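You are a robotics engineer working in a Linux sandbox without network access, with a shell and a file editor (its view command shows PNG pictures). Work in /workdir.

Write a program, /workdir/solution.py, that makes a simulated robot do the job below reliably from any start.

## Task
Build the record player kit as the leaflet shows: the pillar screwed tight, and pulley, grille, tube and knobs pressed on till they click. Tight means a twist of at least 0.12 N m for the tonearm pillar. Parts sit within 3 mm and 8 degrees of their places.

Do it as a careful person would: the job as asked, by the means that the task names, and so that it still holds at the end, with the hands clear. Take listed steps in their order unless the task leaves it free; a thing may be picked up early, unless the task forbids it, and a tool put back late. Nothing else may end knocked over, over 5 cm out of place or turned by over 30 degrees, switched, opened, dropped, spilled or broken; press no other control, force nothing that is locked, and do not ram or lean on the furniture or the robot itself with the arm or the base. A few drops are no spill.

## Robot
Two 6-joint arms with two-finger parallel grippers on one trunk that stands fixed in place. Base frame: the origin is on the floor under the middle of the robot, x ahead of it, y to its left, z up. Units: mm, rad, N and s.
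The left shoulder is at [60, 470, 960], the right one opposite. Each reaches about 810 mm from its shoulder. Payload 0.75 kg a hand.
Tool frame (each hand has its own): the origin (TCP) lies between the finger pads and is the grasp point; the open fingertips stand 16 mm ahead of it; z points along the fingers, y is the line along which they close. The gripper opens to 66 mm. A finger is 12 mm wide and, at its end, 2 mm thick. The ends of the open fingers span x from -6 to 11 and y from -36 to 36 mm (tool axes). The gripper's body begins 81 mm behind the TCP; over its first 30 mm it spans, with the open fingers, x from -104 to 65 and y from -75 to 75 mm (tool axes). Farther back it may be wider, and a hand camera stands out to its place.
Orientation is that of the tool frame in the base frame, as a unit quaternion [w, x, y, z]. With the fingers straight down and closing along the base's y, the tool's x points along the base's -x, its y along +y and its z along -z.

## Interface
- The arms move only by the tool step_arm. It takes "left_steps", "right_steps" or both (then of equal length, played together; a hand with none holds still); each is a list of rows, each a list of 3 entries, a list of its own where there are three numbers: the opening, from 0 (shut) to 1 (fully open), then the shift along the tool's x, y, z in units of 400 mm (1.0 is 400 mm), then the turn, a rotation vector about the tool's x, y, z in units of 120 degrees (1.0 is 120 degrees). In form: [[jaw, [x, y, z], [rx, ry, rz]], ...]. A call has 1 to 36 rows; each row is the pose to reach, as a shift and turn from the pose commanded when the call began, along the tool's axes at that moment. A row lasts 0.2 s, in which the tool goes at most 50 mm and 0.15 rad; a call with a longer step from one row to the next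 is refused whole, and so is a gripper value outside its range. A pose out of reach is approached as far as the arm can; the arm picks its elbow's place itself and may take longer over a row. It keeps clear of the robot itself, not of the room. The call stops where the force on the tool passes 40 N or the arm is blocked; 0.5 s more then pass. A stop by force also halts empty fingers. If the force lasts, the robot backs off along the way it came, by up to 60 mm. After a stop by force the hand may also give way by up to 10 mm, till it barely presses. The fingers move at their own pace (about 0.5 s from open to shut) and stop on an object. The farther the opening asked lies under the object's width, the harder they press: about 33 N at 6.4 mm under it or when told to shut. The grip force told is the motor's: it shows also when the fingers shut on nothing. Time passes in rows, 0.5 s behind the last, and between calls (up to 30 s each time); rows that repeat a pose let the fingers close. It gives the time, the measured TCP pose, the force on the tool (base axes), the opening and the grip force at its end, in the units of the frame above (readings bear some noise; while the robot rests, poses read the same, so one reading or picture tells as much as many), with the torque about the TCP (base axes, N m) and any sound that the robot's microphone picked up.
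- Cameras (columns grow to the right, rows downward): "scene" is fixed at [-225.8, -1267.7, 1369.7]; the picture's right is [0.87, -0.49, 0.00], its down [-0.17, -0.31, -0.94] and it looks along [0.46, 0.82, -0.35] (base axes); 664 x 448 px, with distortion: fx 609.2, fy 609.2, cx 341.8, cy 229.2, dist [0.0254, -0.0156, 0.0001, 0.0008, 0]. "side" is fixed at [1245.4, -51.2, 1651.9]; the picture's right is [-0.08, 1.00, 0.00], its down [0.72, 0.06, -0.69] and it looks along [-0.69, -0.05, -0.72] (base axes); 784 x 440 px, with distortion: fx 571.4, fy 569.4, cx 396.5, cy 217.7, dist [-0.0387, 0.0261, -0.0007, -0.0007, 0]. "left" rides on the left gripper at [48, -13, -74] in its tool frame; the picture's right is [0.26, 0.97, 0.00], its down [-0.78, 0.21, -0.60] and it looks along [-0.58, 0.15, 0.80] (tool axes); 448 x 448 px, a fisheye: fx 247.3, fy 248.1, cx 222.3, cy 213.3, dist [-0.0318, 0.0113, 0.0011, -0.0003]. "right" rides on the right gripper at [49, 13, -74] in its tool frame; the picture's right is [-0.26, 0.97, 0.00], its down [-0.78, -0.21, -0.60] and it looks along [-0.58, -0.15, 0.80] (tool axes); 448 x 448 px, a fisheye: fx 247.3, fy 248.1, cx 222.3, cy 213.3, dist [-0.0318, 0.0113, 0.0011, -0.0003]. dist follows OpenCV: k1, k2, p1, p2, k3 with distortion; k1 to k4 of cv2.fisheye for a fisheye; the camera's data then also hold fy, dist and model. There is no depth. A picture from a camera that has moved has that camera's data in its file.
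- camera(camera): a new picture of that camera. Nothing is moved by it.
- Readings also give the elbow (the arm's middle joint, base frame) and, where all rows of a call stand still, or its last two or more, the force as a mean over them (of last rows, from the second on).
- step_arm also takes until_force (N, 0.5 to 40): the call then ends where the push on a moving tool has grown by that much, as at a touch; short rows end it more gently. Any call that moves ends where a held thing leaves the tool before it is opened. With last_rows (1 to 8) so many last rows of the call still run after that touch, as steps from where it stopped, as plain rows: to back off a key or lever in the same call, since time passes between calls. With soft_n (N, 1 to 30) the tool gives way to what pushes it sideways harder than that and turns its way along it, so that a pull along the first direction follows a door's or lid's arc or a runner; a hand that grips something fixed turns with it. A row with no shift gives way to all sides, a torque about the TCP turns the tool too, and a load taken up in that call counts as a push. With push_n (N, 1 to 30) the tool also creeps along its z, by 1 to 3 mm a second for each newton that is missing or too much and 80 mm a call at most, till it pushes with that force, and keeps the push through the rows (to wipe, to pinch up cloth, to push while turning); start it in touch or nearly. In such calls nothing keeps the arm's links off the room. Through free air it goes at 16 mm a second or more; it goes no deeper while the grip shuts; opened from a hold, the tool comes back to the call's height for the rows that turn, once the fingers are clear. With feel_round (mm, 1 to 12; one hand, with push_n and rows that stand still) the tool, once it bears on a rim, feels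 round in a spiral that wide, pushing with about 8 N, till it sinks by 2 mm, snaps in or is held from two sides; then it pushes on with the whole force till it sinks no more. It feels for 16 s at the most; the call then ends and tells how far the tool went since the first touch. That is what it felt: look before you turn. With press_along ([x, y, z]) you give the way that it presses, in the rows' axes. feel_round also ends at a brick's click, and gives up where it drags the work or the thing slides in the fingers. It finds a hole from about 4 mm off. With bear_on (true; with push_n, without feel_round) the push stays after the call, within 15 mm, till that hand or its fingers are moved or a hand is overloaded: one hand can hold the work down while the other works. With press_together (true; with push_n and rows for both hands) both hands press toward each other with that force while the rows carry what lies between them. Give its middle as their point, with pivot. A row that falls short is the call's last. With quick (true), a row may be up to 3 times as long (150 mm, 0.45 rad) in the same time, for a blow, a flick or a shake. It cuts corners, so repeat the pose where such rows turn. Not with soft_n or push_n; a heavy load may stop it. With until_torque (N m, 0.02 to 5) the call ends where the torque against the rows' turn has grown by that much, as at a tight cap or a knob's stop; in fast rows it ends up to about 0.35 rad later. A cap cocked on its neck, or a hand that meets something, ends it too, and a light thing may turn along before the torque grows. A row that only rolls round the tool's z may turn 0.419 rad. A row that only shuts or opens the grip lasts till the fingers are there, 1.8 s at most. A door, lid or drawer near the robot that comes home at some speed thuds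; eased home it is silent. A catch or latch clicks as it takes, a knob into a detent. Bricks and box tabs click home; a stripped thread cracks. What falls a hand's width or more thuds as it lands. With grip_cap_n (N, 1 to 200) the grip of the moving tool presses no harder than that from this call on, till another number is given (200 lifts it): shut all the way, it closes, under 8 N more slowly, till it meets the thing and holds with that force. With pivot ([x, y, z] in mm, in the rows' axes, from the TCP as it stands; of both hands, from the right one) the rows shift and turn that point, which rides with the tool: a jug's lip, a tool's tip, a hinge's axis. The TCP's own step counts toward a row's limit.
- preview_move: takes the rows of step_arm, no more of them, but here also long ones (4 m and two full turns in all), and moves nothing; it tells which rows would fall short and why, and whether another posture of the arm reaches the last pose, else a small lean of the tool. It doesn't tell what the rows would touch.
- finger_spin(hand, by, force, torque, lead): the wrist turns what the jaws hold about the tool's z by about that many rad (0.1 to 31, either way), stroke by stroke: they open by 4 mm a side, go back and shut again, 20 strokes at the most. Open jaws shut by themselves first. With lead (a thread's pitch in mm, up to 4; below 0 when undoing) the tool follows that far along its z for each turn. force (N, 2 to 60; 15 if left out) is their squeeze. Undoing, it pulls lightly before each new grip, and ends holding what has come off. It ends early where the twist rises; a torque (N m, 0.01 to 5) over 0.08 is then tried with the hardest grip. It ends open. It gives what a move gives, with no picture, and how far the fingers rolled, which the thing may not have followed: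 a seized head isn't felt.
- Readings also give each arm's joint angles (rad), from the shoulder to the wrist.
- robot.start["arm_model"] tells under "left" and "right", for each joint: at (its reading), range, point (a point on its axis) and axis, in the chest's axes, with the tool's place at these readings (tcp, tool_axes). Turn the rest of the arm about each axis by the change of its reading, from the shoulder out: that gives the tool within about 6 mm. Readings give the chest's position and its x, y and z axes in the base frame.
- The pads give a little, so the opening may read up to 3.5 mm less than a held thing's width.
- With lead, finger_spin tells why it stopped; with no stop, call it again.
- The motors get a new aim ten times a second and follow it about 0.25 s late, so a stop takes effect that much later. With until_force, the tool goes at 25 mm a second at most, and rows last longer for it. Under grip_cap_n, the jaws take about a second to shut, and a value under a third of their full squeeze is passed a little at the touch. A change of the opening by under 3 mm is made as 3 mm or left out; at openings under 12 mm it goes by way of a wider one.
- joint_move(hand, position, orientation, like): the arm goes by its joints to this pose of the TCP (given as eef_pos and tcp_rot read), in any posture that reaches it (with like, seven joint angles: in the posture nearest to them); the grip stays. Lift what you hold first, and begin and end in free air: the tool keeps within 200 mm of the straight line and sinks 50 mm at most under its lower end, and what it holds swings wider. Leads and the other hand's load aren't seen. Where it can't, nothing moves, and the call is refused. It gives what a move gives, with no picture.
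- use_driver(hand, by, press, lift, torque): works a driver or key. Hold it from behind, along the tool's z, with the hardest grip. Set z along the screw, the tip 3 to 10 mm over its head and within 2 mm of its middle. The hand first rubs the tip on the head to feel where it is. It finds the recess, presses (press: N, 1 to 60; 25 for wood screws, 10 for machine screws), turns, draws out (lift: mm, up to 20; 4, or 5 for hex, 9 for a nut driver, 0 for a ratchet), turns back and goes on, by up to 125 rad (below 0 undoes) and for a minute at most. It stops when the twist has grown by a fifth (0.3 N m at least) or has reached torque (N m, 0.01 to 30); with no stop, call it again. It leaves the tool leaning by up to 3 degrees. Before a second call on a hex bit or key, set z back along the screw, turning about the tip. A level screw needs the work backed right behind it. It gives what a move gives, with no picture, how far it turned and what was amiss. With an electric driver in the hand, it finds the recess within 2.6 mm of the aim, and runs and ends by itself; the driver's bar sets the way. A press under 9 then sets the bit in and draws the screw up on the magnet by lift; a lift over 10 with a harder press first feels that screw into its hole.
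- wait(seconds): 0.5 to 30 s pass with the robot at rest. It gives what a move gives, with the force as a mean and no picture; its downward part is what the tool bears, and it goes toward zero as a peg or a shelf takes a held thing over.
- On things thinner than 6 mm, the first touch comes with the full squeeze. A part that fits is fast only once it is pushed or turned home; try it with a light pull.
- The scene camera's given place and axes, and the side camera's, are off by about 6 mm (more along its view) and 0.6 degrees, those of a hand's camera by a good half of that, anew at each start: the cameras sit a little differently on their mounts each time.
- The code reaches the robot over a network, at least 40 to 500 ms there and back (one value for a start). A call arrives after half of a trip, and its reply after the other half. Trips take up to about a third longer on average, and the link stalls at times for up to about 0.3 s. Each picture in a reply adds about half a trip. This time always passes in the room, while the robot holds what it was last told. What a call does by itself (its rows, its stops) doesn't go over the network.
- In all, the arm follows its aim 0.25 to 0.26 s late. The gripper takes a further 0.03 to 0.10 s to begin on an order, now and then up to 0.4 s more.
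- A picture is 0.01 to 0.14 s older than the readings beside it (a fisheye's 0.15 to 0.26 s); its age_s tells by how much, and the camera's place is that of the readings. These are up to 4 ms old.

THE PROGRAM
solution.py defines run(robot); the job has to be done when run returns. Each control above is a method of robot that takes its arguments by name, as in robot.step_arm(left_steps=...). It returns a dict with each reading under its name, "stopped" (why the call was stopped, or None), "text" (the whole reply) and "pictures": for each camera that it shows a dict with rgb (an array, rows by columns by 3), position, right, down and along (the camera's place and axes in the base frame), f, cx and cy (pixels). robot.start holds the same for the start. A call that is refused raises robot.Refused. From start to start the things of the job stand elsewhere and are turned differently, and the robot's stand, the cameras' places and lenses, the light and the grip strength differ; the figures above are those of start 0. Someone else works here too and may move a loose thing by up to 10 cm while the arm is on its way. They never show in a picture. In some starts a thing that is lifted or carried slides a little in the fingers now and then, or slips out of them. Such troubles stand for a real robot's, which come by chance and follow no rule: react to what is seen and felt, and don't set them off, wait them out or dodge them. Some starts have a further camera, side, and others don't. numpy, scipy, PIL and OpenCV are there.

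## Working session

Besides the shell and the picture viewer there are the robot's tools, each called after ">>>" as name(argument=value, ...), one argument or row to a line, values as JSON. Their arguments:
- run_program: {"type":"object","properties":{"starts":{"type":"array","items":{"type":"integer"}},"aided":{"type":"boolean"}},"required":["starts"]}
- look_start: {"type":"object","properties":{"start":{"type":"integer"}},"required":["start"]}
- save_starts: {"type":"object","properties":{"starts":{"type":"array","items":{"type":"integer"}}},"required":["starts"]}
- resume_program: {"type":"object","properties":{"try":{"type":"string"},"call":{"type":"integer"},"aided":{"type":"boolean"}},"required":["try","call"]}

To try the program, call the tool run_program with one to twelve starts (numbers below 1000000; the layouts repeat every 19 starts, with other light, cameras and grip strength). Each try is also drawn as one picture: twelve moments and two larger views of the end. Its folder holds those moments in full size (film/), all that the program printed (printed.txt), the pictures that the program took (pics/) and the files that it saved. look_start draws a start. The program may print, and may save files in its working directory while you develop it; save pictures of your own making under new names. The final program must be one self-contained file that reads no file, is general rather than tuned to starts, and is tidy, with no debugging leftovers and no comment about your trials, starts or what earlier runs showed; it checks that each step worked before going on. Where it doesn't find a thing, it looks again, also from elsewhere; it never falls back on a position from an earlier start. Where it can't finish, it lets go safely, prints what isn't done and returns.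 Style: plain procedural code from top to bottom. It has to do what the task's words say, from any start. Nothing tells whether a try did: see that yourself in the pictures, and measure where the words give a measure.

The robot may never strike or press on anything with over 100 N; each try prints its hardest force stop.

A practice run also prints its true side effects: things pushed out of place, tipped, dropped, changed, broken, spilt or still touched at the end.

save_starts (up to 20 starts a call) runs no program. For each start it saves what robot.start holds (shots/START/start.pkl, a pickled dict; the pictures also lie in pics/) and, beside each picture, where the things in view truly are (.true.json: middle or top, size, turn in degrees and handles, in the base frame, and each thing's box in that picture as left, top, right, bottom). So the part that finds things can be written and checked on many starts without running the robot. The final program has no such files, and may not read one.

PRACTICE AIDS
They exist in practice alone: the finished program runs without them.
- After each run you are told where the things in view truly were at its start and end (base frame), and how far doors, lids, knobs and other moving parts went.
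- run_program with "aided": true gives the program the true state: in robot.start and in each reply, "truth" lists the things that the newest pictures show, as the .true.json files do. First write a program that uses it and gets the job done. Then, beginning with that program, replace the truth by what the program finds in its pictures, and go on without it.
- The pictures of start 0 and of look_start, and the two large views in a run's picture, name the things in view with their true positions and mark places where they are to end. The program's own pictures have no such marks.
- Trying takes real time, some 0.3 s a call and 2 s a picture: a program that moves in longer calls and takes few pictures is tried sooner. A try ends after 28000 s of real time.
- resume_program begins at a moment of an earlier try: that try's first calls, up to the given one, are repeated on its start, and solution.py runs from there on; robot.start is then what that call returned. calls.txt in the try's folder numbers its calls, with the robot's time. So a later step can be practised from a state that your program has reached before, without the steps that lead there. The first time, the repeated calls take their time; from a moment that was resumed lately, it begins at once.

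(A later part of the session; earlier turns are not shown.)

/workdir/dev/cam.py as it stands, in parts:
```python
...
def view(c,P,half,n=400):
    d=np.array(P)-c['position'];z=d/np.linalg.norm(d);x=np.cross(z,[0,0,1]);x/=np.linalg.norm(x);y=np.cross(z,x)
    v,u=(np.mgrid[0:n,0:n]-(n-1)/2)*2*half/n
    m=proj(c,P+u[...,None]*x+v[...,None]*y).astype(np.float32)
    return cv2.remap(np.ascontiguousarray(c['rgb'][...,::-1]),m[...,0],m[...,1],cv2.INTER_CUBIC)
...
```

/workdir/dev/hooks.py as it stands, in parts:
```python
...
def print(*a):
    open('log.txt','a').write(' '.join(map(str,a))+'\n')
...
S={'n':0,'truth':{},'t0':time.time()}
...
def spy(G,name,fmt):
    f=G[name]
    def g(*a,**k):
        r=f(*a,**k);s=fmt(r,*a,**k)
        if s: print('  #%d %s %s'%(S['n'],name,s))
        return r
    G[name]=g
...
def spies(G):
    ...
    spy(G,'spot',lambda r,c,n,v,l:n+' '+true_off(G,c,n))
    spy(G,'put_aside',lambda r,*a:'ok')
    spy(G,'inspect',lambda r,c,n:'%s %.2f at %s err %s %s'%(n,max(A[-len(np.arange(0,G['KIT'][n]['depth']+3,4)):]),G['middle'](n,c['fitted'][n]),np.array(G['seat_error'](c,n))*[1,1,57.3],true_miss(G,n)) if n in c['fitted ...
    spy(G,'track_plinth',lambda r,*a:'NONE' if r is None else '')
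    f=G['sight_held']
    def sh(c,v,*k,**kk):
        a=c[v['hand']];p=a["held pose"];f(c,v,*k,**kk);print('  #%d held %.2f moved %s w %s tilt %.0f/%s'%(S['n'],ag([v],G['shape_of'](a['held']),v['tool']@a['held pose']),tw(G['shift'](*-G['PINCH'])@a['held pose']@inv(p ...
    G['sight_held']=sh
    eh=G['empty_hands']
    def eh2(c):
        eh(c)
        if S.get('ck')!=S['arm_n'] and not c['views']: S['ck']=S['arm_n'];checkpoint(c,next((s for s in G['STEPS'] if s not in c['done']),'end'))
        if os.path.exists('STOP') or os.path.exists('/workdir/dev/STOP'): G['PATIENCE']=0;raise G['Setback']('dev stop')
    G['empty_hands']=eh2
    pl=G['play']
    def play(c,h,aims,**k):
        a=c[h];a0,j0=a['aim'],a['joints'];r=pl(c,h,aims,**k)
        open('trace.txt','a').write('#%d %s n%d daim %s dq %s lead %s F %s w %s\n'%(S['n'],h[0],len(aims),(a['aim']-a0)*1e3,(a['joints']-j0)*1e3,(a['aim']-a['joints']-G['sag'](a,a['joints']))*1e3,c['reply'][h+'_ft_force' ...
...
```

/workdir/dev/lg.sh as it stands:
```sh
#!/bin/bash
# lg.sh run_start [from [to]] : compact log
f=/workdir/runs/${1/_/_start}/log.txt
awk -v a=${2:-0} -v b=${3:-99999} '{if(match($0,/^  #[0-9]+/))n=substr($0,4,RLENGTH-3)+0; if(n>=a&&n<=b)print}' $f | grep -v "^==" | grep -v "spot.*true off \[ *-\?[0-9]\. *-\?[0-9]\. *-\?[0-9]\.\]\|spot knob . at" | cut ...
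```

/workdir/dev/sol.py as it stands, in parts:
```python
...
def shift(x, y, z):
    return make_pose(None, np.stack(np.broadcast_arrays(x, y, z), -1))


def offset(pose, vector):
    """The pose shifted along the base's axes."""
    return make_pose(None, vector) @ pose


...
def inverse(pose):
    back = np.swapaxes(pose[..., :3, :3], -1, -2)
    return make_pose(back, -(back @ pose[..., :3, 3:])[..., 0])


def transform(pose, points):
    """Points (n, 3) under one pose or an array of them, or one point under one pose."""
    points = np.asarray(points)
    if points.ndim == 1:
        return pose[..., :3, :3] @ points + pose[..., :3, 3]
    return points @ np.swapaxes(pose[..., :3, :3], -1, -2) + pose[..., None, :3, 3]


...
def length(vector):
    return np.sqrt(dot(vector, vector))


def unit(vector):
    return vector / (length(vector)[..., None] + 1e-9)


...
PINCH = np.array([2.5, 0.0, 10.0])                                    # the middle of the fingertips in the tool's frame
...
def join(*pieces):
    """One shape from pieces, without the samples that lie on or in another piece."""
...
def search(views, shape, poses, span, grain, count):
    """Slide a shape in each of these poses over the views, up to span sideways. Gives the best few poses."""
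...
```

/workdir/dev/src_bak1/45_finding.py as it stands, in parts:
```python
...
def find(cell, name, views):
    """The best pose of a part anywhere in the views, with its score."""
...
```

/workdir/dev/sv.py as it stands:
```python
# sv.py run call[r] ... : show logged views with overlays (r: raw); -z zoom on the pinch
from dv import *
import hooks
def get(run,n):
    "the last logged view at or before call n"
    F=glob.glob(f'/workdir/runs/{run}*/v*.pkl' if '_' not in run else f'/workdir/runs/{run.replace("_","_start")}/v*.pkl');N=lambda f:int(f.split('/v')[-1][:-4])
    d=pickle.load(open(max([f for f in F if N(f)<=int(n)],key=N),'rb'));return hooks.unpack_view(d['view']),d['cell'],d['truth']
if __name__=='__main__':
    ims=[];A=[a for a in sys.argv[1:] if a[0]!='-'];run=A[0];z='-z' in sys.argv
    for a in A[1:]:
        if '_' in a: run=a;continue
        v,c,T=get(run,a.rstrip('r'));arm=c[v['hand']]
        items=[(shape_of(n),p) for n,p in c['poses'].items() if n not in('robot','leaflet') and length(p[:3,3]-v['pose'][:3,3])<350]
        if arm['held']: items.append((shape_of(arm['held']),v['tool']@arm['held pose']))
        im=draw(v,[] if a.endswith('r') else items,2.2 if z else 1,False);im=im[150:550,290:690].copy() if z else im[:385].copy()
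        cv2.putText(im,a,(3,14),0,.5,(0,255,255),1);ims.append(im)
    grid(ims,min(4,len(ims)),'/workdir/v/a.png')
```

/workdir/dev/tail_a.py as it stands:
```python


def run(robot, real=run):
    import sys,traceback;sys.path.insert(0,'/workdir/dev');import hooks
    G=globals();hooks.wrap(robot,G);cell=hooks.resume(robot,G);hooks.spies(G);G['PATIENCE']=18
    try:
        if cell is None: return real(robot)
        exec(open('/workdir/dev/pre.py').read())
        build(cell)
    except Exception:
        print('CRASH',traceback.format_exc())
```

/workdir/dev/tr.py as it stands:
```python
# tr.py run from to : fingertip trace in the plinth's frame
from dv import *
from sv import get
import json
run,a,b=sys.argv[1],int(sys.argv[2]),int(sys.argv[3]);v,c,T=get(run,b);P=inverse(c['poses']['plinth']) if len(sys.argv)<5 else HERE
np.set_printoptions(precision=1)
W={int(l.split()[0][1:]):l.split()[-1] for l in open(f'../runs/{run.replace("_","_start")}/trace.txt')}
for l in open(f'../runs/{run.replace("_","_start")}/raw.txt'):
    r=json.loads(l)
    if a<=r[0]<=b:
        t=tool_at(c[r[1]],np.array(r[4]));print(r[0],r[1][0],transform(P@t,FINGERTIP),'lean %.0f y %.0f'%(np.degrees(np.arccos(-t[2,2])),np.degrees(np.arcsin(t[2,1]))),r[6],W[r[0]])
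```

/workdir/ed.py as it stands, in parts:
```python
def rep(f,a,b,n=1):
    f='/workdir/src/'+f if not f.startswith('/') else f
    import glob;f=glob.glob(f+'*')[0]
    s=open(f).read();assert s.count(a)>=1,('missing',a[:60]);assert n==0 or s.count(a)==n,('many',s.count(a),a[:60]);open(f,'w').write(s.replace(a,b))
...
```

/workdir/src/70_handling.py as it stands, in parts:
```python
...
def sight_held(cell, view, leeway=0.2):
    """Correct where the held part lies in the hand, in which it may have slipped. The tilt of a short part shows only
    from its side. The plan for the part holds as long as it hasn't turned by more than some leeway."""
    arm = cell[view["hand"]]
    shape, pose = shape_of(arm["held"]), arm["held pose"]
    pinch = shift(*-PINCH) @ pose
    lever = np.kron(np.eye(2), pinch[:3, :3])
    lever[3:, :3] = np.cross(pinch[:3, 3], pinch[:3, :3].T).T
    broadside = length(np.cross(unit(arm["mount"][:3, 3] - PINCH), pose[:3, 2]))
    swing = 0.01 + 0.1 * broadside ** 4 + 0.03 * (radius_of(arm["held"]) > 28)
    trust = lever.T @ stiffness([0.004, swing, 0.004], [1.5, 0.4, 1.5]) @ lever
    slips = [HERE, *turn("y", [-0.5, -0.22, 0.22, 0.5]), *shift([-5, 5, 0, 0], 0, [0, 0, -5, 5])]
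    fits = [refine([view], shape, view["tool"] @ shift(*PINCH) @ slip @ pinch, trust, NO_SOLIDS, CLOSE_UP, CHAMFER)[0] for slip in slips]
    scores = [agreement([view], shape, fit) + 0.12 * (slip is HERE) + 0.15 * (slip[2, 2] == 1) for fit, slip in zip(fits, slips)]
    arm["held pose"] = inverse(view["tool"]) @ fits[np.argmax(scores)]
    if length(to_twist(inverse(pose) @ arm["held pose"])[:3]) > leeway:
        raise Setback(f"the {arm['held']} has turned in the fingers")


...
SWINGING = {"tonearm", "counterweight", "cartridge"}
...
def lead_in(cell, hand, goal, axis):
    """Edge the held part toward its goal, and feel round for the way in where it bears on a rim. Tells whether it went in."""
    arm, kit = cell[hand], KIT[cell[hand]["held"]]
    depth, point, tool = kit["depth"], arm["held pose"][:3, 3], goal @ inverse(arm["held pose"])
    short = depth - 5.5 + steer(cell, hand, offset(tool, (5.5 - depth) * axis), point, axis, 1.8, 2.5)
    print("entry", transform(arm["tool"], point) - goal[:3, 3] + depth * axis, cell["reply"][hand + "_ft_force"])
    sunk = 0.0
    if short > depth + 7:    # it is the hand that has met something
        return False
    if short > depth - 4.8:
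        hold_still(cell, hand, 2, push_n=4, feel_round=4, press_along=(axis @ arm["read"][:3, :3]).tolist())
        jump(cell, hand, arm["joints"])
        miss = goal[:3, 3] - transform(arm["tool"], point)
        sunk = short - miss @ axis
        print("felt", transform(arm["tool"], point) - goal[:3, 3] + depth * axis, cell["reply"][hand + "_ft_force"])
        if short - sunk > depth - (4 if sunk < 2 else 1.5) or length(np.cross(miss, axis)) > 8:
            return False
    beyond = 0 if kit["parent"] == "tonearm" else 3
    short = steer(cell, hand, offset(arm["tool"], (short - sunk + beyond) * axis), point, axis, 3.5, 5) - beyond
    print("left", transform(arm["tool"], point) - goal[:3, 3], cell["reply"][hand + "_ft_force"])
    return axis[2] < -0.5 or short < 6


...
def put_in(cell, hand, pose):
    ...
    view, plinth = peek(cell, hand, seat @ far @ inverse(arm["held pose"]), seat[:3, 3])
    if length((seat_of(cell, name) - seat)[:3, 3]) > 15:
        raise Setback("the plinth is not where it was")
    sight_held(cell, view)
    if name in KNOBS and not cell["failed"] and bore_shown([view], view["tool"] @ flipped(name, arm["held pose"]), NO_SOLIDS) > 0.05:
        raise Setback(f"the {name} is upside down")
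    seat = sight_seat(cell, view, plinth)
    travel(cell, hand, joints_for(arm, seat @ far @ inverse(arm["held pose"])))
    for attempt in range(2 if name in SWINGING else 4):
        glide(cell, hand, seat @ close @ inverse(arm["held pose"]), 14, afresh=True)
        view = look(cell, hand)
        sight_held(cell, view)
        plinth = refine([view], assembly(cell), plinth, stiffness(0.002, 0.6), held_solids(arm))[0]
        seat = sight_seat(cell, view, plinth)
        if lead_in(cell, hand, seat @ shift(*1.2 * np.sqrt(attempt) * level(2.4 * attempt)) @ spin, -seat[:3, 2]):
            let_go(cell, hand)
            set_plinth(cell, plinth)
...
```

```bash
cd /workdir; dev/lg.sh 051_11417 | cut -c1-500; cd dev; python3 tr.py 051_11417 2078 2100 | cut -c1-120
```

```text
resume /workdir/runs/050_start11417/ck2067.pkl 2067 0.4; 
#2077 inspect cartridge 0.59 at [58.8 -74.6 52.3] err [0.6 1.1 4.2] TRUE [58.1 -75.1 54 ] tilt 4; 
#2086 inspect tube 0.37 at [111.4 5.1 23.1] err [0.6 0.6 2.9] TRUE [112.4 4.1 24 ] tilt 0; 
#2086 pick cartridge right w24/24 pitch 7 lean 3 cost 1.6 at [270 -105 832] t4 off [-5 3 2] t4; #2097 grasp seen 0.43 miss [-0.3 0.2 0.5] width 23.0; 
#2114 inspect tonearm 0.36 at [55.2 9.1 51.9] err [0.2 0.9 0.9] TRUE [55.5 8.1 52 ] tilt 0; 
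#2124 inspect counterweight 0.42 at [54.7 89.2 51.6] err [0.2 0.1 2 ] TRUE [54.7 88.3 52 ] tilt 38; 
#2135 inspect cartridge 0.53 at [55.9 -74.7 53.8] err [0.8 0.5 5.1] TRUE [55.2 -75 54 ] tilt 4; 
2078 r [128.7 -42.6  80.7] lean 18 y 8 [-2.0, -3.5, -0.2] 66.0
2079 r [128.6 -42.8  80.6] lean 18 y 8 [-2.3, -2.7, -0.7] 66.0
2081 r [154.2  15.7  84.1] lean 18 y -12 [-0.9, -0.6, 1.3] 66.0
2082 r [154.2  15.7  84. ] lean 18 y -12 [0.2, 0.3, 1.4] 66.0
2084 r [120.3 -11.2  85.5] lean 44 y -32 [-0.5, -0.7, 2.6] 66.0
2085 r [120.2 -11.2  85.4] lean 44 y -32 [-1.1, -0.1, 1.0] 66.0
2087 r [ 59.6 -73.2 103.1] lean 3 y -0 [-2.1, -3.6, 0.0] 66.0
2089 r [ 60.6 -74.3 103.2] lean 3 y -0 [-0.1, -2.1, -1.1] 66.0
2091 r [ 58.1 -74.   81.8] lean 3 y 0 [0.2, 0.6, 1.5] 33.0
2092 r [ 57.9 -73.9  76.9] lean 3 y 0 [1.7, 0.2, 2.2] 33.0
2093 r [ 58.5 -74.3  71.7] lean 4 y 0 [0.5, 0.2, 2.8] 33.0
2094 r [ 59.1 -74.8  67.2] lean 3 y 0 [0.2, 0.7, 1.3] 33.0
2095 r [ 59.7 -75.1  61.6] lean 3 y 1 [1.3, -0.2, 2.5] 33.0
2096 r [ 59.2 -74.9  58. ] lean 3 y 1 [0.9, -0.1, 1.6] 33.0
2097 r [ 59.3 -74.8  57.2] lean 3 y 0 [0.3, 0.9, 2.2] 23.0
2098 r [ 59.3 -74.9  57.2] lean 3 y 0 [-1.1, -1.9, 2.9] 23.0
2099 r [ 59.  -74.9  56.9] lean 3 y 1 [-1.5, -4.0, 2.3] 23.0
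2100 r [ 58.3 -74.8  56.8] lean 4 y 0 [-0.8, -5.0, 3.4] 23.0
```

```bash
cd /workdir; ps aux --sort=-%cpu | head -5 | cut -c1-150; df -h . | tail -1; du -sh runs; tail -2 runs/051_start11417/log.txt; grep "^==" runs/051_start11417/log.txt | tail -1; ls -la --time-style=full-iso runs/051_start11417 | sort -k7 | sed -n '2,4p;$p'
```

```text
USER       PID %CPU %MEM    VSZ   RSS TTY      STAT START   TIME COMMAND
root         1  0.9  0.3  65768 13372 ?        S<Ll Jan03   5:20 /process_api --firecracker-init --addr 0.0.0.0:2024 --max-ws-buffer-size 32768 --bloc
root      7456  0.2  0.0      0     0 ?        I    05:32   0:01 [kdamond.0]
root      6751  0.0  0.0      0     0 ?        I    03:38   0:01 [kworker/0:1-virtio_vsock]
/dev/vda        252G   21G   61G  26% /
18G	runs
  #2135 inspect cartridge 0.53 at [ 55.9 -74.7  53.8] err [0.8 0.5 5.1] TRUE [ 55.2 -75.   54. ] tilt 4
== tonearm: call 2134, clock 2960, cpu 24, real 101
== tonearm: call 2134, clock 2960, cpu 24, real 101
-rw-r--r--  1 agent agent   46736 1970-01-01 00:00:00.000000000 +0000 calls.txt
-rw-r--r--  1 agent agent 1425501 1970-01-01 00:00:00.000000000 +0000 film.png
drwxr-xr-x 54 agent agent    4096 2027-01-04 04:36:51.514597564 +0000 ..
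drwxr-xr-x  4 agent agent    4096 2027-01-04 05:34:34.366442052 +0000 .
```

```bash
cd /workdir; rm -rf runs/043_* runs/044_* runs/047_* runs/048_* runs/049_*; grep -n "print(" src/*.py | cut -c1-140; cat src/40_calibration.py | sed -n '1,19p;44,92p'
```

```text
src/70_handling.py:266:    print("entry", transform(arm["tool"], point) - goal[:3, 3] + depth * axis, cell["reply"][hand + "_ft_force"])
src/70_handling.py:275:        print("felt", transform(arm["tool"], point) - goal[:3, 3] + depth * axis, cell["reply"][hand + "_ft_force"])
src/70_handling.py:280:    print("left", transform(arm["tool"], point) - goal[:3, 3], cell["reply"][hand + "_ft_force"])
src/70_handling.py:353:    print("pressed", force, transform(arm["tool"], FINGERTIP) - transform(tool, FINGERTIP), cell["reply"][hand + "_ft
src/70_handling.py:391:        print(twists, to_twist(inverse(tool) @ arm["tool"])[3:], transform(arm["tool"], PINCH * UP) - start)
src/90_run.py:195:            print("Setback:", trouble)
src/90_run.py:211:        print("Stopped:", trouble)
src/90_run.py:216:    print("Not done: " + ", ".join(left) if left else "The record player is built.")


# ---------------------------------------------------------------- calibration

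ARM_DOUBT = np.r_[0.02, 0.02, 0.03, 0.05, 0.05, 0.05, 0.006, 0.006, 3, 3, 5, 0.006, 0.006, 0.006, 4, 4, 4]


def set_errors(arm, errors):
    """Take on joint offsets and errors in the poses of the arm's base and of its camera."""
    arm["errors"], arm["offsets"] = errors, errors[:6]
    arm["base"] = arm["shoulder"] @ from_twist(np.insert(errors[6:11], 2, 0.0))
    arm["mount"] = arm["given_mount"] @ from_twist(errors[11:])


def on_table(x, y, yaw):
    """The pose of the plinth as it stands on the table."""
    return shift(x, y, TABLE + PLINTH_HEIGHT) @ turn("z", yaw)



def plinth_misses(cell, errors, stands):
    """How far each sighting of the plinth, and each hand's fingertips, lie from where they should be."""
    for hand, own in zip(HANDS, np.split(errors, 2)):
        set_errors(cell[hand], own)
    base, offsets, mount = (np.array([cell[one["hand"]][key] for one in cell["sightings"]]) for key in ("base", "offsets", "mount"))
    joints, seen, weight = (np.array([one[key] for one in cell["sightings"]]) for key in ("joints", "seen", "weight"))
    miss = inverse(base @ arm_frames(joints + offsets)[-1] @ mount @ seen) @ on_table(*stands.T)
    tips = [np.r_[0, 0, 0, (cell[hand]["mount"] @ cell[hand]["fingertips"])[:3, 3] / 0.25]
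            for hand in HANDS if "fingertips" in cell[hand]]
    return np.vstack([dot(weight, to_twist(miss)[:, None]), *tips])


def solve_calibration(cell):
    """Find the errors of both arms that bring the sightings of the plinth together. The plinth may have been
    moved between any two of them; a move that comes out small is taken for none."""
    count, plinth = len(cell["sightings"]), cell["poses"]["plinth"]
    errors, doubt = np.r_[cell["left"]["errors"], cell["right"]["errors"]], np.r_[ARM_DOUBT, ARM_DOUBT]
    moves, leeway = np.zeros((count, 3)), np.full(count, 8.0)
    moves[0] = *plinth[:2, 3], heading(plinth[:3, 0])
    for tolerance in (1e3, 30, 10, 4, 2, 2, 2, 2):
        stands = moves.cumsum(0)
        misses = plinth_misses(cell, errors, stands)
        by_error = [plinth_misses(cell, errors + nudge, stands) - misses for nudge in np.eye(len(errors)) * 1e-6]
        by_stand = [plinth_misses(cell, errors, stands + nudge) - misses for nudge in np.eye(3) * 1e-6]
        slopes = np.array(by_error + [slope * later[:, None] for later in np.tri(len(misses), count).T for slope in by_stand]) * 1e6
        weights = 1 / np.sqrt(1 + np.mean(misses ** 2, 1, keepdims=True) / tolerance ** 2)
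        slopes, trust = (slopes * weights).reshape(len(slopes), -1), np.r_[doubt, np.outer(np.r_[1e6, leeway[1:]], [1, 1, 0.003]).ravel()] ** -2
        step = np.linalg.solve(slopes @ slopes.T + np.diag(trust), slopes @ (misses * weights).ravel() + trust * np.r_[errors, moves.ravel()])
        errors, moves = errors - step[:len(errors)], moves - step[len(errors):].reshape(-1, 3)
        leeway = 0.01 + length(moves * [1, 1, 200]) ** 2 / 12
    plinth_misses(cell, errors, moves.cumsum(0))
    cell["poses"]["plinth"] = on_table(*moves.sum(0))
    for view in cell["views"]:
        place_view(cell[view["hand"]], view)
    return moves


def learn_from(cell, view):
    """Add what a view shows of the plinth to the calibration. Tells whether it shows it."""
    cell["views"].append(view)
    sighting = sight_plinth(cell, view)
    if sighting:
        cell["poses"].setdefault("plinth", view["pose"] @ sighting["seen"])
        cell["sightings"].append(sighting)
        solve_calibration(cell)
    return bool(sighting)
```

```bash
cd /workdir; sed -n 1,153p src/45_finding.py
```

```text
# ---------------------------------------------------------------- finding things

SURE = 0.45                               # a score at which a search needs to go no further
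CLEAR = 0.3                               # a score below which a find needs a closer look
LIKELY = 0.14                             # a score below which a part counts as not seen
EXPECTED = 0.09                           # the same for a part at the place where it should be
FAINT = 0.04                              # a score below which a find isn't worth a closer look
PERCH = {"platter": 14, "tonearm": 8}     # how high these parts lie on their holders
KNOBS = ("knob 1", "knob 2")              # parts whose ends differ only by a bore
EVEN_ENDED = ("pulley", "idler", "adapter", "counterweight")    # parts whose two ends look the same
# Parts whose ends differ only in their pins: the distances from the body's middle to the flat end
# and to the middle of the ball-shaped end, and the radius of that ball.
PINS = {"hub": (28, 28, 4.0), "pillar": (33, 34, 2.5)}


def shape_of(name):
    return SHAPES[name.rstrip(" 12")]


def obstacles(cell, without=()):
    """The solids of all things whose poses are known."""
    return np.concatenate([NO_SOLIDS] + [placed(shape_of(name)["solids"], pose)
                                         for name, pose in cell["poses"].items() if name not in without])


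def near(solids, place, distance):
    return solids[gaps(solids, place[None])[:, 0] < distance]


def middle(name, pose):
    hull = shape_of(name)["hull"]
    return transform(pose, (hull.min(0) + hull.max(0)) / 2)


def radius_of(name):
    return length(shape_of(name)["hull"] - middle(name, HERE)).max()


def set_down(name, poses, place, floor):
    """These poses of a part, shifted so that it lies on a floor at a place."""
    lowest = transform(poses, shape_of(name)["hull"])[..., 2].min(-1)
    return make_pose(None, np.c_[(place - middle(name, poses))[:, :2], floor - lowest]) @ poses


def flipped(name, pose):
    """The pose of a part that is turned end for end about the middle of its body."""
    body = shape_of(name)["solids"]["frame"][0]
    return pose @ body @ FLIP @ inverse(body)


def floor_at(cell, places):
    """The height of the table, tray, plinth or platter under a place or an array of them."""
    floors = np.full(np.shape(places)[:-1], TABLE)
    for name in {*TRAYS, "plinth", "platter"} & cell["poses"].keys():
        body = placed(SHAPES[name]["solids"][:1], cell["poses"][name])
        height = body["frame"][0, 2, 3]
        over = gaps(body, np.reshape(places, (-1, 3)) * [1, 1, 0] + height * UP).reshape(floors.shape) < 0
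        floors = np.maximum(floors, over * (height + body["half"][0, 2]))
    return floors


def over_table(cell, places, margin):
    """Which places lie within the table's ends."""
    return np.abs(places[..., 1] - np.mean([cell["poses"][tray][1, 3] for tray in TRAYS])) < 600 - margin


def best_views(views, place, radius, count, blockers=NO_SOLIDS):
    """The views that show a place best, from different sides."""
    sights = np.array([view["pose"][:3, 3] for view in views]) - place
    worth = np.array([sample(view["free"], project(view, np.vstack([ring_round(place, radius), place]))).mean() ** 3 for view in views])
    worth *= np.minimum(unit(sights)[:, 2], 0.8) ** 2 / length(sights) / (1 + hidden(blockers, place + sights, place + 0 * sights))
    chosen = []
    while len(chosen) < count and worth.max() > 0.0004:
        chosen.append(worth.argmax())
        worth *= np.minimum(length(unit(sights) - unit(sights[chosen[-1]])) / 0.5, 1)
    return [views[index] for index in chosen]


def resting_poses(name, place, floor, tilts):
    """The ways in which a part may lie at a place with these tilts."""
    step = min(0.3, 7 / radius_of(name))
    poses = []
    for tilt in tilts:
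        yaws = spaced(0, 2 * np.pi, step / max(np.sin(tilt), 0.01) if KIT[name]["round"] else step)
        poses += [turn("z", yaws) @ turn("y", tilt) @ turn("z", spin) for spin in KIT[name]["spins"][:None if tilt else 1]]
    return set_down(name, np.concatenate(poses), place, floor)


def gliding(name, pose, tilt, height):
    """The information in a pose that is free to glide and swivel, and known so well in tilt and height."""
    lever = np.eye(6)
    lever[3:, :3] = np.cross(middle(name, HERE), np.eye(3))
    lever = np.kron(np.eye(2), pose[:3, :3]) @ lever
    return lever.T @ stiffness([tilt, tilt, 0.3], [8, 8, height]) @ lever


def likely_places(cell, name, views):
    """Where the views show the part's main finish and some edges, off the things that are known, and how strongly."""
    body = shape_of(name)["solids"][0]
    finish = body["finish"]
    known = [transform(pose, shape_of(other)["hull"][::2]) for other, pose in cell["poses"].items()
             if other != name and other in (*KIT, "leaflet")]
    field = FIELD + np.maximum(floor_at(cell, FIELD) - TABLE - TRAY_HEIGHT, 0)[..., None] * UP
    alike, busy, total = np.zeros((3,) + field.shape[:2], np.float32)
    for view in views:
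        unknown = view["free"].copy()
        for hull in known:
            if transform(inverse(view["pose"]), hull)[:, 2].min() > 0:
                cv2.fillConvexPoly(unknown, cv2.convexHull(project(view, hull).astype(np.int32)), 0)
        pixels, sight = project(view, field), view["pose"][:3, 3] - field
        weight = sample(cv2.erode(unknown, np.ones((5, 5))), pixels) * (150 * sight[..., 2] / dot(sight, sight)) ** 3
        contrast = cv2.morphologyEx(view["rgb"], cv2.MORPH_GRADIENT, np.ones((5, 5)))
        alike += weight * likeness(sample(view["rgb"], pixels), finish, 1 if finish in (METAL, CREAM) else 0)
        busy += weight * np.clip(sample(contrast, pixels).max(-1) / 0.15 - 0.4, 0, 1)
        total += weight
    heat = np.prod([cv2.GaussianBlur(layer / (total + 0.05), (0, 0), max(1.8, body["half"].max() / 10)) for layer in (alike, busy)], 0)
    beside_furniture = gaps(obstacles(cell, KIT), FIELD.reshape(-1, 3)).min(0).reshape(heat.shape) < 7
    heat *= over_table(cell, FIELD, 15) / (1 + beside_furniture)
    others = obstacles(cell, (name, *TRAYS, "plinth"))
    while heat.max() > 0.02:
        place = field.reshape(-1, 3)[heat.argmax()]
        taken = len(near(others, place, 2)) > 0
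        if not taken:
            yield place, heat.max()
        heat[length(field - place) < (10 if taken else max(26, body["half"].max()))] = 0


def judge(cell, name, views, pose):
    """How well the views bear out a part at a pose. It must not float, run into other things, or borrow their outlines."""
    shape, centre = shape_of(name), middle(name, pose)
    others, body = near(obstacles(cell, (name,)), centre, 150), shape["solids"][:1]
    core = transform(pose, 0.75 * shape["hull"][gaps(body, shape["hull"])[0] < 0.1] + 0.25 * body["frame"][0, :3, 3])
    room = np.minimum(gaps(others, core).min(0, initial=9), core[:, 2] + 2 - TABLE)
    lookalikes = others[(others["finish"] == PAPER) | (others["finish"] == GREY) & (others["half"][:, 0] < 50) & (pose[2, 2] < 0.97)]
    borrowed = np.mean([hidden(lookalikes, core + 50 * unit(core - view["pose"][:3, 3]), core) for view in views])
    floating = transform(pose, shape["hull"])[:, 2].min() - floor_at(cell, centre) - PERCH.get(name, 0)
    natural = abs(floating) < 2 and np.abs(np.arccos(np.clip(pose[2, 2], -1, 1)) - KIT[name]["tilts"]).min() < 0.06
    return (agreement(views, shape, pose, others) * np.clip(1 - 4 * np.mean(room < -1) - 0.8 * borrowed, 0, 1)
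            * np.interp(floating + PERCH.get(name, 0) / 2, [-12, -7, 14, 28], [0, 1, 1, 0]) * (1 if natural else 0.85))


def still_there(cell, name, views):
    """Whether the views show a loose part about where it was."""
    pose, shape = cell["poses"][name], shape_of(name)
    others = near(obstacles(cell, (name,)), middle(name, pose), 150)
    return agreement(views, shape, refine(views, shape, pose, stiffness(0.02, 1.5), others)[0], others) > EXPECTED


def best_of(cell, name, views, poses):
    return max(((judge(cell, name, views, pose), pose) for pose in poses), key=lambda found: found[0])
```

```bash
cd /workdir; python3 - <<'E'
import glob,re
for d in sorted(glob.glob('runs/045_start*')+glob.glob('runs/050_start*')):
    L=open(d+'/log.txt').read().split('\n');o=[];cur=None
    for l in L:
        l=re.sub(r' +',' ',l).replace('[ ','[').replace('. ',' ').replace('.]',']')
        m=re.search(r'plan_pick (knob \d|\w+)',l)
        if m: cur=m[1]
        if cur=='counterweight':
            if m: o.append('PICK '+' '.join(l.split()[5:9]))
            if ' held ' in l: o.append(re.search(r'\[.*\]',l)[0])
            if l.startswith(('entry','felt','left')): o.append(l[:l.find(']')+1]+'F%.0f'%float(l.split('[')[2].split(',')[0]))
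            if 'inspect counterweight' in l: o.append(l[l.find('err'):l.find('TRUE')])
    print(d[5:],' '.join(o)[:420])
E
cd dev; python3 tr.py 050_11417 981 1010 | cut -c1-100;  rm -f ../v/a.png; python3 sv.py 050_11417 980 984 1011 1132 -z
```

```text
045_start7602 PICK pitch 52 lean 36 [2.9 0.7 -0.2] [-1.2 -0.1 -0.2] entry [-0.1 -5.4 0.3]F6 left [-0.1 -0.4 0.7]F6 err [0.4 0.4 1.9] 
045_start7604 PICK pitch 90 lean 1 [2.9 -1.7 2.1] [0.3 -0.4 0.6] entry [-1.7 6 -0.3]F-2 left [-0.7 -0.1 -0.5]F-3 err [0.6 1.3 1.6] 
045_start7606 PICK pitch 90 lean 15 [2.7 0 -0.7] [1.2 -1.8 3.1] entry [1.8 5.3 -0.1]F-1 left [0.6 -0.2 -0.3]F-1 err [0.4 1 0.1] 
045_start7607 PICK pitch 60 lean 29 [0.2 0.3 -0.3] [0.2 -0.1 0.2] entry [0.1 5.7 0.3]F-3 left [-0.5 -0.1 0.3]F-2 err [0.2 1.3 1.8]  PICK pitch 68 lean 10 PICK pitch 68 lean 14 PICK pitch 68 lean 14
045_start7609 PICK pitch 60 lean 40 [0.1 0.3 0.3] [0.4 -0.1 0.2] entry [6.5 -2.1 0 ]F-4 left [0.3 -0.2 0.2]F-4 err [0.3 0.2 2.2]  PICK pitch 90 lean 1 err [0.3 -0 1.3] 
045_start7610 PICK pitch 90 lean 1 [1.6 -2.6 3.7] [-0.2 -0.2 0.4] entry [1.5 -6.3 0.7]F5 left [1.4 -0.1 0.7]F4 err [0.1 -0 0.9] 
045_start7611 PICK pitch 68 lean 27 [-1.4 -0.4 -0.8] [0.8 0.1 -0.3] entry [-6.2 0.9 1.2]F4 left [0.6 0.6 1.3]F4 err [0.3 0.2 1 ] 
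045_start7613 PICK pitch 52 lean 52 [2 0.1 -1.2] [0.1 0.3 -0.7] entry [-5.3 -1.3 1.3]F4 left [-1.2 -1 2 ]F5 err [0.5 0.4 0.4]  PICK pitch 82 lean 18
045_start7615 PICK pitch 52 lean 52 [2.3 -0.7 1.1] [1.5 -0.3 0.5] entry [-5.3 0.5 0.1]F4 left [0.4 0.3 -0.1]F4 err [0.3 0.4 1.4]  PICK pitch 90 lean 0 err [1 -0 1.6] 
045_start7618 PICK pitch 67 lean 27 [1.1 -2.2 4.3] [0.4 0 -0.2] entry [1.2 5.3 0.1]F-3 left [0.4 0.9 0 ]F-3 err [0.4 0.5 2.1]  PICK pitch 90 lean 0 err [0.1 -0.2 0.5] 
050_start11400 PICK pitch 45 lean 45 [0.2 -0.9 0.5] [0.2 -0.1 0.4] entry [-5.3 -0.7 -0.2]F4 left [0.1 -0.7 0.5]F5 err [0.6 -0.3 0.8] 
050_start11403 PICK pitch 97 lean 9 [0.3 -0.6 -0.9] [-0.1 0.1 -0.2] entry [-5.2 0.1 0.1]F5 left [-0.2 -0.3 0.4]F6 err [0.3 0.1 0.3] 
050_start11404 
050_start11406 PICK pitch 90 lean 15 [0.3 0.9 0.4] [-0.3 0.2 -0.3] entry [2.2 4.5 0 ]F-2 left [0.6 -0.7 -0 ]F-1 err [0.1 0.3 1.2] 
050_start11407 PICK pitch 67 lean 22 [1.5 -0.1 0.9] [0.5 -0.1 0.3] entry [-0.9 6.1 -0.2]F-3 left [0.6 -0.2 -0.3]F-4 err [0.1 1.1 1.4] 
050_start11408 PICK pitch 75 lean 14 [2.4 -0.1 0 ] [0 0 0] entry [-7.5 0.9 -0.1]F4 left [0.5 0.7 0 ]F4 err [0.6 1 1.4] 
050_start11412 PICK pitch 90 lean 30 [0.8 0.1 0 ] [1 -2 3.4] entry [-6 0.4 -0.3]F6 left [-0.3 0.5 0.1]F5 err [0.6 0.8 0.5] 
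050_start11414 PICK pitch 98 lean 8 [2.6 -1.1 0.7] [0.3 -0.4 0.7] entry [-5.2 -0.9 -0.5]F7 left [0.4 -0.8 -0.7]F6 err [0.5 1.4 1.1] 
050_start11417 PICK pitch 90 lean 1 [1 0.7 0.1] [1.4 -2 3.5] entry [-2.5 -2.9 1.1]F17 felt [-4.3 -3.6 6.4]F-1 left [21.1 -7.9 5.9]F12 [2.8 0.2 -0.1] entry [-3.2 -3.3 0.8]F13 felt [-35.5 9.8 -1.3]F0 [1.1 0.3 -0.1] PICK pitch 83 lean 7 [2 -0.4 -0 ] [0.2 0.1 -0.1] entry [-7.3 -0.9 0.1]F6 left [0.5 -0.5 1.1]F10 err [0.4 0.2 1 ] 
050_start11418 PICK pitch 67 lean 22 [1.4 -0 0.9] [0.6 -0.2 0.4] entry [1.9 5.6 0.5]F-3 left [0.5 -0.3 0.5]F-2 err [0.3 0.3 1.4] 
981 r [ 53.2 143.4  45. ] lean 0 y -0 [-5.5, -4.7, 0.1] 22.9
982 r [ 56.  126.9  42.3] lean 1 y 0 [8.8, 6.9, -2.1] 22.9
983 r [ 56.  126.8  42.4] lean 1 y 0 [8.1, 6.5, -2.1] 22.9
985 r [ 56.6 123.8  42.4] lean 2 y 0 [0.9, -0.3, -2.7] 22.9
986 r [ 55.8 121.9  42.7] lean 2 y 0 [-0.1, -0.9, -3.4] 22.9
987 r [ 55.9 121.2  44.9] lean 2 y 0 [-0.2, -1.5, -3.7] 22.9
988 r [ 54.7 120.4  46.4] lean 2 y -0 [7.7, 5.9, -1.9] 22.9
989 r [ 54.  118.8  47.2] lean 2 y -0 [8.1, 6.9, -1.7] 22.9
990 r [ 53.7 117.   47. ] lean 2 y 0 [7.6, 7.1, -1.9] 22.9
991 r [ 55.3 115.4  46.5] lean 2 y 0 [8.4, 6.4, -1.6] 22.9
992 r [ 55.9 115.2  46.9] lean 2 y 0 [9.2, 7.8, -3.0] 22.9
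993 r [ 56.7 115.3  46.9] lean 2 y 0 [10.6, 6.3, -3.5] 22.9
994 r [ 57.3 115.4  47.3] lean 2 y 0 [12.6, 8.1, -4.2] 22.9
995 r [ 57.3 115.4  47.4] lean 2 y 0 [11.5, 7.3, -2.8] 22.9
996 r [ 57.6 115.4  47.5] lean 1 y -0 [12.3, 7.4, -2.9] 22.9
997 r [ 57.9 115.   47.3] lean 1 y -0 [13.3, 7.2, -2.6] 22.9
998 r [ 57.9 115.   47.4] lean 1 y -1 [12.2, 6.6, -3.2] 22.9
999 r [ 57.9 115.   47.5] lean 1 y -1 [12.1, 6.1, -4.0] 22.9
1000 r [ 58.4 115.   47.7] lean 1 y -1 [16.3, 8.2, -4.3] 22.9
1001 r [ 58.5 114.7  48. ] lean 2 y -2 [16.6, 8.0, -3.7] 22.9
1002 r [ 58.7 112.5  54.5] lean 3 y -3 [15.6, 3.5, 1.7] 22.9
1004 r [ 59.6 113.1  52.3] lean 3 y -2 [6.9, 4.5, -1.4] 22.9
1005 r [ 62.2 112.3  51.3] lean 3 y -2 [10.1, 6.5, -1.8] 22.9
1006 r [ 63.6 112.4  52.3] lean 3 y -2 [11.3, 5.4, -1.4] 22.9
1007 r [ 64.9 112.2  53.1] lean 3 y -3 [12.0, 5.0, -2.0] 22.9
1008 r [ 53.5 144.3  48.8] lean 2 y -0 [-7.9, -5.8, 0.0] 22.9
1009 r [ 56.8 129.3  45.7] lean 2 y 0 [9.0, 7.2, -2.2] 22.9
1010 r [ 56.7 129.2  45.7] lean 2 y 0 [8.9, 7.3, -2.5] 22.9
```

View /workdir/v/a.png

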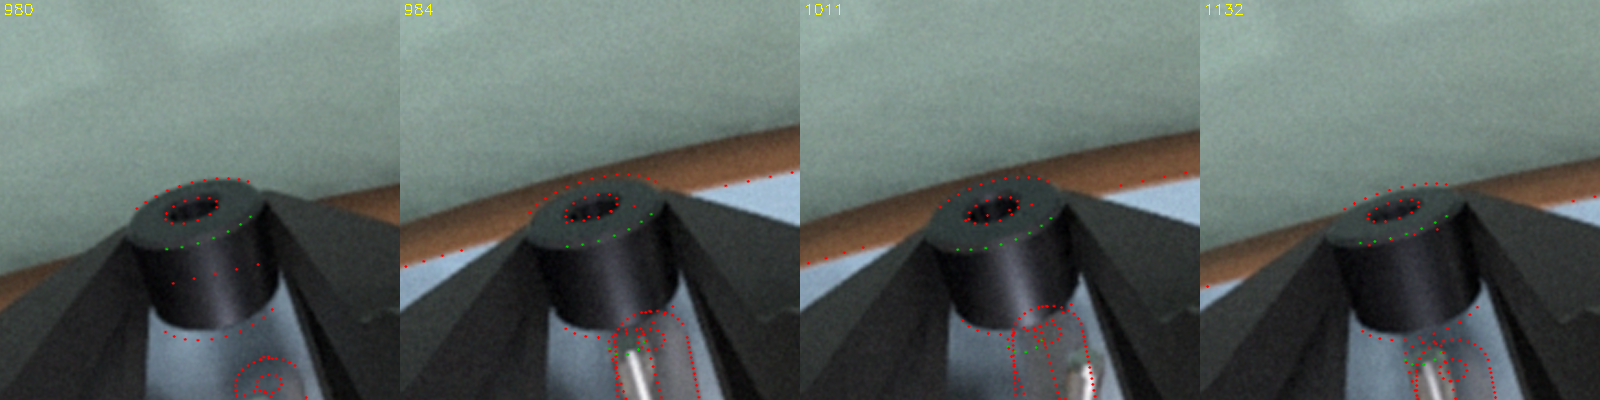

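```bash
cd /workdir; python3 - <<'E'
import glob,re,numpy as np
n=0
for d in sorted(glob.glob('runs/04[56]_start*')+glob.glob('runs/050_start*')):
    L=open(d+'/log.txt').read().split('\n');o=[];cur=None
    for l in L:
        m=re.search(r'plan_pick (knob \d|\w+)',l)
        if m: cur=m[1];k=0
        m=re.search(r'#(\d+) held (\S+) moved \[(.*)\]',l)
        if m:
            n+=1;k+=1;a,x,z=map(float,m[3].split());al,ac=-.48*x+.88*z,.88*x+.48*z
            if abs(al)>2: o.append('%s#%s(%d) %.1f/%.1f s%s'%(cur,m[1],k,al,ac,m[2]))
    print(d[5:],'; '.join(o))
print(n)
E
```

```text
045_start7602 platter#660(1) -3.0/-0.8 s0.65
045_start7604 counterweight#1140(1) 2.7/-0.5 s0.45
045_start7606 pulley#365(1) 2.7/0.2 s0.53; counterweight#962(2) 3.6/-0.1 s0.41
045_start7607 
045_start7609 pulley#426(1) 2.5/-3.4 s0.16
045_start7610 counterweight#1202(1) 4.5/-0.5 s0.41
045_start7611 cartridge#991(1) -3.6/0.1 s0.51
045_start7613 
045_start7615 knob 2#1625(1) 4.1/3.7 s0.43
045_start7618 pulley#391(2) 2.6/0.0 s0.42; counterweight#994(1) 4.8/0.1 s0.40; cartridge#1108(1) 3.9/2.0 s0.60
046_start9500 
046_start9503 bush#510(2) 3.0/-0.7 s0.47
046_start9504 pulley#865(1) 4.3/0.3 s0.51
046_start9506 
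046_start9507 hub#699(1) 2.3/0.4 s0.20; hub#703(2) 4.1/-0.0 s0.38
046_start9508 hub#666(1) 2.1/0.3 s0.42
046_start9512 
046_start9514 
046_start9517 
046_start9518 bush#423(1) 2.4/-1.3 s0.36
050_start11400 hub#839(1) -2.3/-0.9 s0.33; knob 1#1730(1) 3.9/5.7 s0.32
050_start11403 bush#346(1) 3.6/0.4 s0.46; speaker#1249(1) -4.0/-1.4 s0.59
050_start11404 
050_start11406 hub#669(1) 2.1/-0.0 s0.46; platter#795(1) 2.7/0.5 s0.57
050_start11407 tonearm#1239(1) -3.4/-4.7 s0.42
050_start11408 
050_start11412 platter#552(1) -2.2/0.4 s0.70; pillar#705(1) 3.3/-0.2 s0.28; counterweight#1025(2) 4.0/-0.1 s0.28
050_start11414 
050_start11417 platter#620(2) 2.5/1.8 s0.63; counterweight#984(2) 4.0/-0.1 s0.29
050_start11418 None#271(4) 2.5/-0.4 s0.52
877
```

```bash
cd /workdir; python3 - <<'E'
from ed import *
import re
s=open('src/70_handling.py').read()
s=re.sub(r'\n *print\(.*','',s);open('src/70_handling.py','w').write(s)
rep('40','''    return moves
''','')
rep('40','errors + nudge, stands) - misses for nudge in','errors + bit, stands) - misses for bit in')
rep('40','stands + nudge) - misses for nudge in','stands + bit) - misses for bit in')
rep('70','''    arm["held pose"] = inverse(view["tool"]) @ fits[np.argmax(scores)]
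''','''    seen = inverse(view["tool"]) @ fits[np.argmax(scores)]
    slid = transform(seen @ inverse(pose), PINCH) - PINCH
    deeper, credible = slid @ sight, 1 + 2 * length(np.cross(slid, sight))
    arm["held pose"] = offset(seen, (np.clip(deeper, -credible, credible) - deeper) * sight)
''')
rep('70','''    broadside = length(np.cross(unit(arm["mount"][:3, 3] - PINCH), pose[:3, 2]))
''','''    broadside = length(np.cross(sight, pose[:3, 2]))
''')
rep('70','''    pinch = shift(*-PINCH) @ pose
''','''    pinch, sight = shift(*-PINCH) @ pose, unit(PINCH - arm["mount"][:3, 3])
''')
rep('70','''The tilt of a short part shows only
    from its side. The plan for the part holds as long as it hasn't turned by more than some leeway."""''','''Its distance hardly shows,
    and the tilt of a short part shows only from its side. The plan for the part holds as long as it hasn't
    turned by more than some leeway."""''')
rep('70','''    if short > depth + 7:    # it is the hand that has met something
        return False
    if short > depth - 4.8:
''','''    if short > depth - 4.8:
        if short > depth + 7 or axis[2] > -0.5:    # the hand has met something, or the loose tonearm would follow
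            return False
''')
rep('70','''range(2 if name in SWINGING else 4)''','''range({"tonearm": 2, "counterweight": 1, "cartridge": 2}.get(name, 4))''')
E
python3 - <<'E'
s=open('/workdir/dev/hooks.py').read()
s=s.replace("    eh=G['empty_hands']\n","""    li=G['lead_in'];st=G['steer'];eo=G['ease_off']
    def li2(c,h,goal,axis):
        S['goal']=goal;S['k']=0
        try: return li(c,h,goal,axis)
        finally: S['goal']=None
    def st2(c,h,goal,point,axis,*a):
        r=st(c,h,goal,point,axis,*a)
        if S.get('goal') is not None:
            print(('entry','left')[S['k']],tr(c[h]['tool'],point)-S['goal'][:3,3]+(1-S['k'])*G['KIT'][c[h]['held']]['depth']*axis,c['reply'][h+'_ft_force']);S['k']=1
        return r
    def eo2(c):
        for h in('left','right'):
            if c[h]['push'].any() and not c[h]['parked']: print('pressed',-c[h]['push'][2],h[0],tr(inv(c['poses'].get(c['at work'],np.eye(4)))@c[h]['tool'],G['FINGERTIP']),c['reply'][h+'_ft_force'])
        eo(c)
    G['lead_in'],G['steer'],G['ease_off']=li2,st2,eo2
    spy(G,'screw_tight',lambda r,c,n:'tight %s'%c['fast'][n]);spy(G,'nudge',lambda r,c,n,w:'%s %s'%(n,w))
    eh=G['empty_hands']
""")
open('/workdir/dev/hooks.py','w').write(s)
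E
./build.sh dev/tail_a.py; grep -n "def lead_in" -A22 src/70_handling.py
```

```text
265:def lead_in(cell, hand, goal, axis):
266-    """Edge the held part toward its goal, and feel round for the way in where it bears on a rim. Tells whether it went in."""
267-    arm, kit = cell[hand], KIT[cell[hand]["held"]]
268-    depth, point, tool = kit["depth"], arm["held pose"][:3, 3], goal @ inverse(arm["held pose"])
269-    short = depth - 5.5 + steer(cell, hand, offset(tool, (5.5 - depth) * axis), point, axis, 1.8, 2.5)
270-    sunk = 0.0
271-    if short > depth - 4.8:
272-        if short > depth + 7 or axis[2] > -0.5:    # the hand has met something, or the loose tonearm would follow
273-            return False
274-        hold_still(cell, hand, 2, push_n=4, feel_round=4, press_along=(axis @ arm["read"][:3, :3]).tolist())
275-        jump(cell, hand, arm["joints"])
276-        miss = goal[:3, 3] - transform(arm["tool"], point)
277-        sunk = short - miss @ axis
278-        if short - sunk > depth - (4 if sunk < 2 else 1.5) or length(np.cross(miss, axis)) > 8:
279-            return False
280-    beyond = 0 if kit["parent"] == "tonearm" else 3
281-    short = steer(cell, hand, offset(arm["tool"], (short - sunk + beyond) * axis), point, axis, 3.5, 5) - beyond
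282-    return axis[2] < -0.5 or short < 6
283-
284-
285-def pressing_costs(cell, hand, name, opening, beside=0.0):
286-    """Tool poses that set the fingertips on top of a part, at its middle or beside it, and their costs.
287-    Close to its trunk the robot doesn't press hard."""
```

```bash
cd /workdir/dev; rm -f ../v/a.png; python3 sv.py 050_11408 641r 666 669 672 676 682 046_9504 460r 046_9512 320r; python3 - <<'E'
import glob,re,collections,numpy as np
S=collections.defaultdict(list);H=collections.defaultdict(list);G=collections.defaultdict(list)
for d in sorted(glob.glob('../runs/04[56]_start*')+glob.glob('../runs/050_start*')):
    cur=None
    for l in open(d+'/log.txt'):
        m=re.search(r'plan_pick (knob|\w+)',l)
        if m: cur=m[1]
        m=re.search(r'inspect (knob|\w+)(?: \d)? (0\.\d+)',l)
        if m: S[m[1]].append(float(m[2]))
        m=re.search(r'grasp seen (0\.\d+)',l)
        if m and cur: G[cur].append(float(m[1]))
for k in S: print(k,'inspect',np.percentile(S[k],[0,10,50]).round(2),'pick',np.percentile(G[k],[0,10,50]).round(2))
E
grep -n "def likeness" -B22 -A32 ../src/30_vision.py | cut -d- -f2- | cut -c1-170
```

```text
motor inspect [0.27 0.32 0.35] pick [0.11 0.31 0.38]
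bush inspect [0.2  0.38 0.48] pick [0.09 0.35 0.49]
pulley inspect [0.13 0.2  0.25] pick [0.08 0.18 0.44]
idler inspect [0.54 0.58 0.65] pick [0.45 0.5  0.6 ]
hub inspect [0.29 0.36 0.45] pick [0.2  0.27 0.36]
platter inspect [0.45 0.51 0.55] pick [0.46 0.47 0.54]
adapter inspect [0.1  0.29 0.47] pick [0.1  0.15 0.4 ]
rest inspect [0.42 0.48 0.52] pick [0.41 0.44 0.51]
pillar inspect [0.1  0.12 0.13] pick [0.09 0.21 0.44]
tonearm inspect [0.27 0.32 0.4 ] pick [0.24 0.29 0.36]
counterweight inspect [0.4  0.44 0.51] pick [0.27 0.3  0.36]
cartridge inspect [0.38 0.49 0.58] pick [0.28 0.39 0.48]
tube inspect [0.27 0.32 0.37] pick [0.22 0.26 0.36]
speaker inspect [0.47 0.53 0.67] pick [0.37 0.48 0.54]
grille inspect [0.36 0.41 0.56] pick [0.29 0.3  0.44]
knob inspect [0.27 0.36 0.51] pick [0.29 0.3  0.44]
        arm["tint"] = np.median((gains / gains[:, 1:2])[greenness > np.median(greenness)], 0)
    table = np.abs(gains / gains[:, 1:2] - arm["tint"]).max(1) < 0.04
    if table.sum() > 50:
        arm["gain"] = np.percentile(gains[table, 1], 40)
    burnt = np.maximum(rgb - 240, 0) / 15
    view["rgb"] = np.float32(arm["gain"] * (rgb * arm["tint"] + burnt * (280 * arm["tint"].max() - 255 * arm["tint"])))
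    return view


def place_view(arm, view):
    """Give a view the pose and the finger mask that follow from its arm's calibration."""
    view["tool"] = tool_at(arm, view["joints"])
    view["pose"] = view["tool"] @ arm["mount"]
    free = np.zeros((448, 448), np.uint8)
    cv2.circle(free, tuple(int(v) for v in view["centre"]), 247, 1, -1)
    free[385:] = 0
    for finger in project(view, finger_sections(np.linspace(15.5, -75, 13), view["width"]), view["tool"]):
        for ends in zip(finger, finger[1:]):
            cv2.fillConvexPoly(free, cv2.convexHull(np.vstack(ends).round().astype(np.int32)), 0)
    view["free"] = cv2.erode(free, np.ones((5, 5)), borderValue=0)


64:def likeness(colours, finish, glare=1.0):
    """How well colours suit a finish, from 0 to 1."""
    if not colours.size:
        return np.zeros(colours.shape[:-1])
    hsv = cv2.cvtColor(np.maximum(colours, 0).reshape(1, -1, 3), cv2.COLOR_RGB2HSV).reshape(colours.shape)
    hue, saturation, value = np.moveaxis(hsv, -1, 0)
    saturation = saturation * np.minimum(value / 0.3, 1)
    own_hue, spread, pale, vivid, dim, bright, credit = np.moveaxis(LOOKS[finish], -1, 0)
    toward, aside = saturation * np.cos(np.radians(hue - own_hue)), saturation * np.sin(np.radians(hue - own_hue))
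    misses = ((np.abs(aside) - 0.025) / (0.03 + np.radians(spread) * np.abs(toward)) - 0.5,
              np.maximum((pale - toward) / (0.04 + 0.4 * np.abs(pale)), (toward - vivid) / (0.04 + 0.4 * vivid)),
              np.maximum(dim - value, value - bright) / 0.1)
    white = np.clip((colours.min(-1) - 0.56) / 0.06, 0, 1)
    return np.maximum(np.prod([np.clip(1 - miss, 0, 1) for miss in misses], 0), glare * credit * white)


def hidden(solids, eye, points):
    """Which points lie behind one of the solids."""
    frames = inverse(solids["frame"])
    start = transform(frames, points + 1.5 * unit(eye - points))
    ray = transform(frames, np.atleast_2d(eye)) - start + 1e-9
    half = solids["half"][:, None] - 0.25
    enter = np.maximum(((-np.sign(ray) * half - start) / ray).max(-1), 0)
    leave = np.minimum(((np.sign(ray) * half - start) / ray).min(-1), 1)
    nearest = np.clip(-dot(start[..., :2], ray[..., :2]) / dot(ray[..., :2], ray[..., :2]), enter, leave)
    return ((enter < leave) & (gaps_within(solids, start + nearest[..., None] * ray) < -0.2)).any(0)


def facing(table, eye):
    """Which samples of a shape face the eye (one or an array of eyes), and which lie on its silhouette."""
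    sight = eye[..., None, :] - table["point"]
    if table.dtype == SKIN:
        front = dot(unit(sight), table["out"]) > 0.3
```

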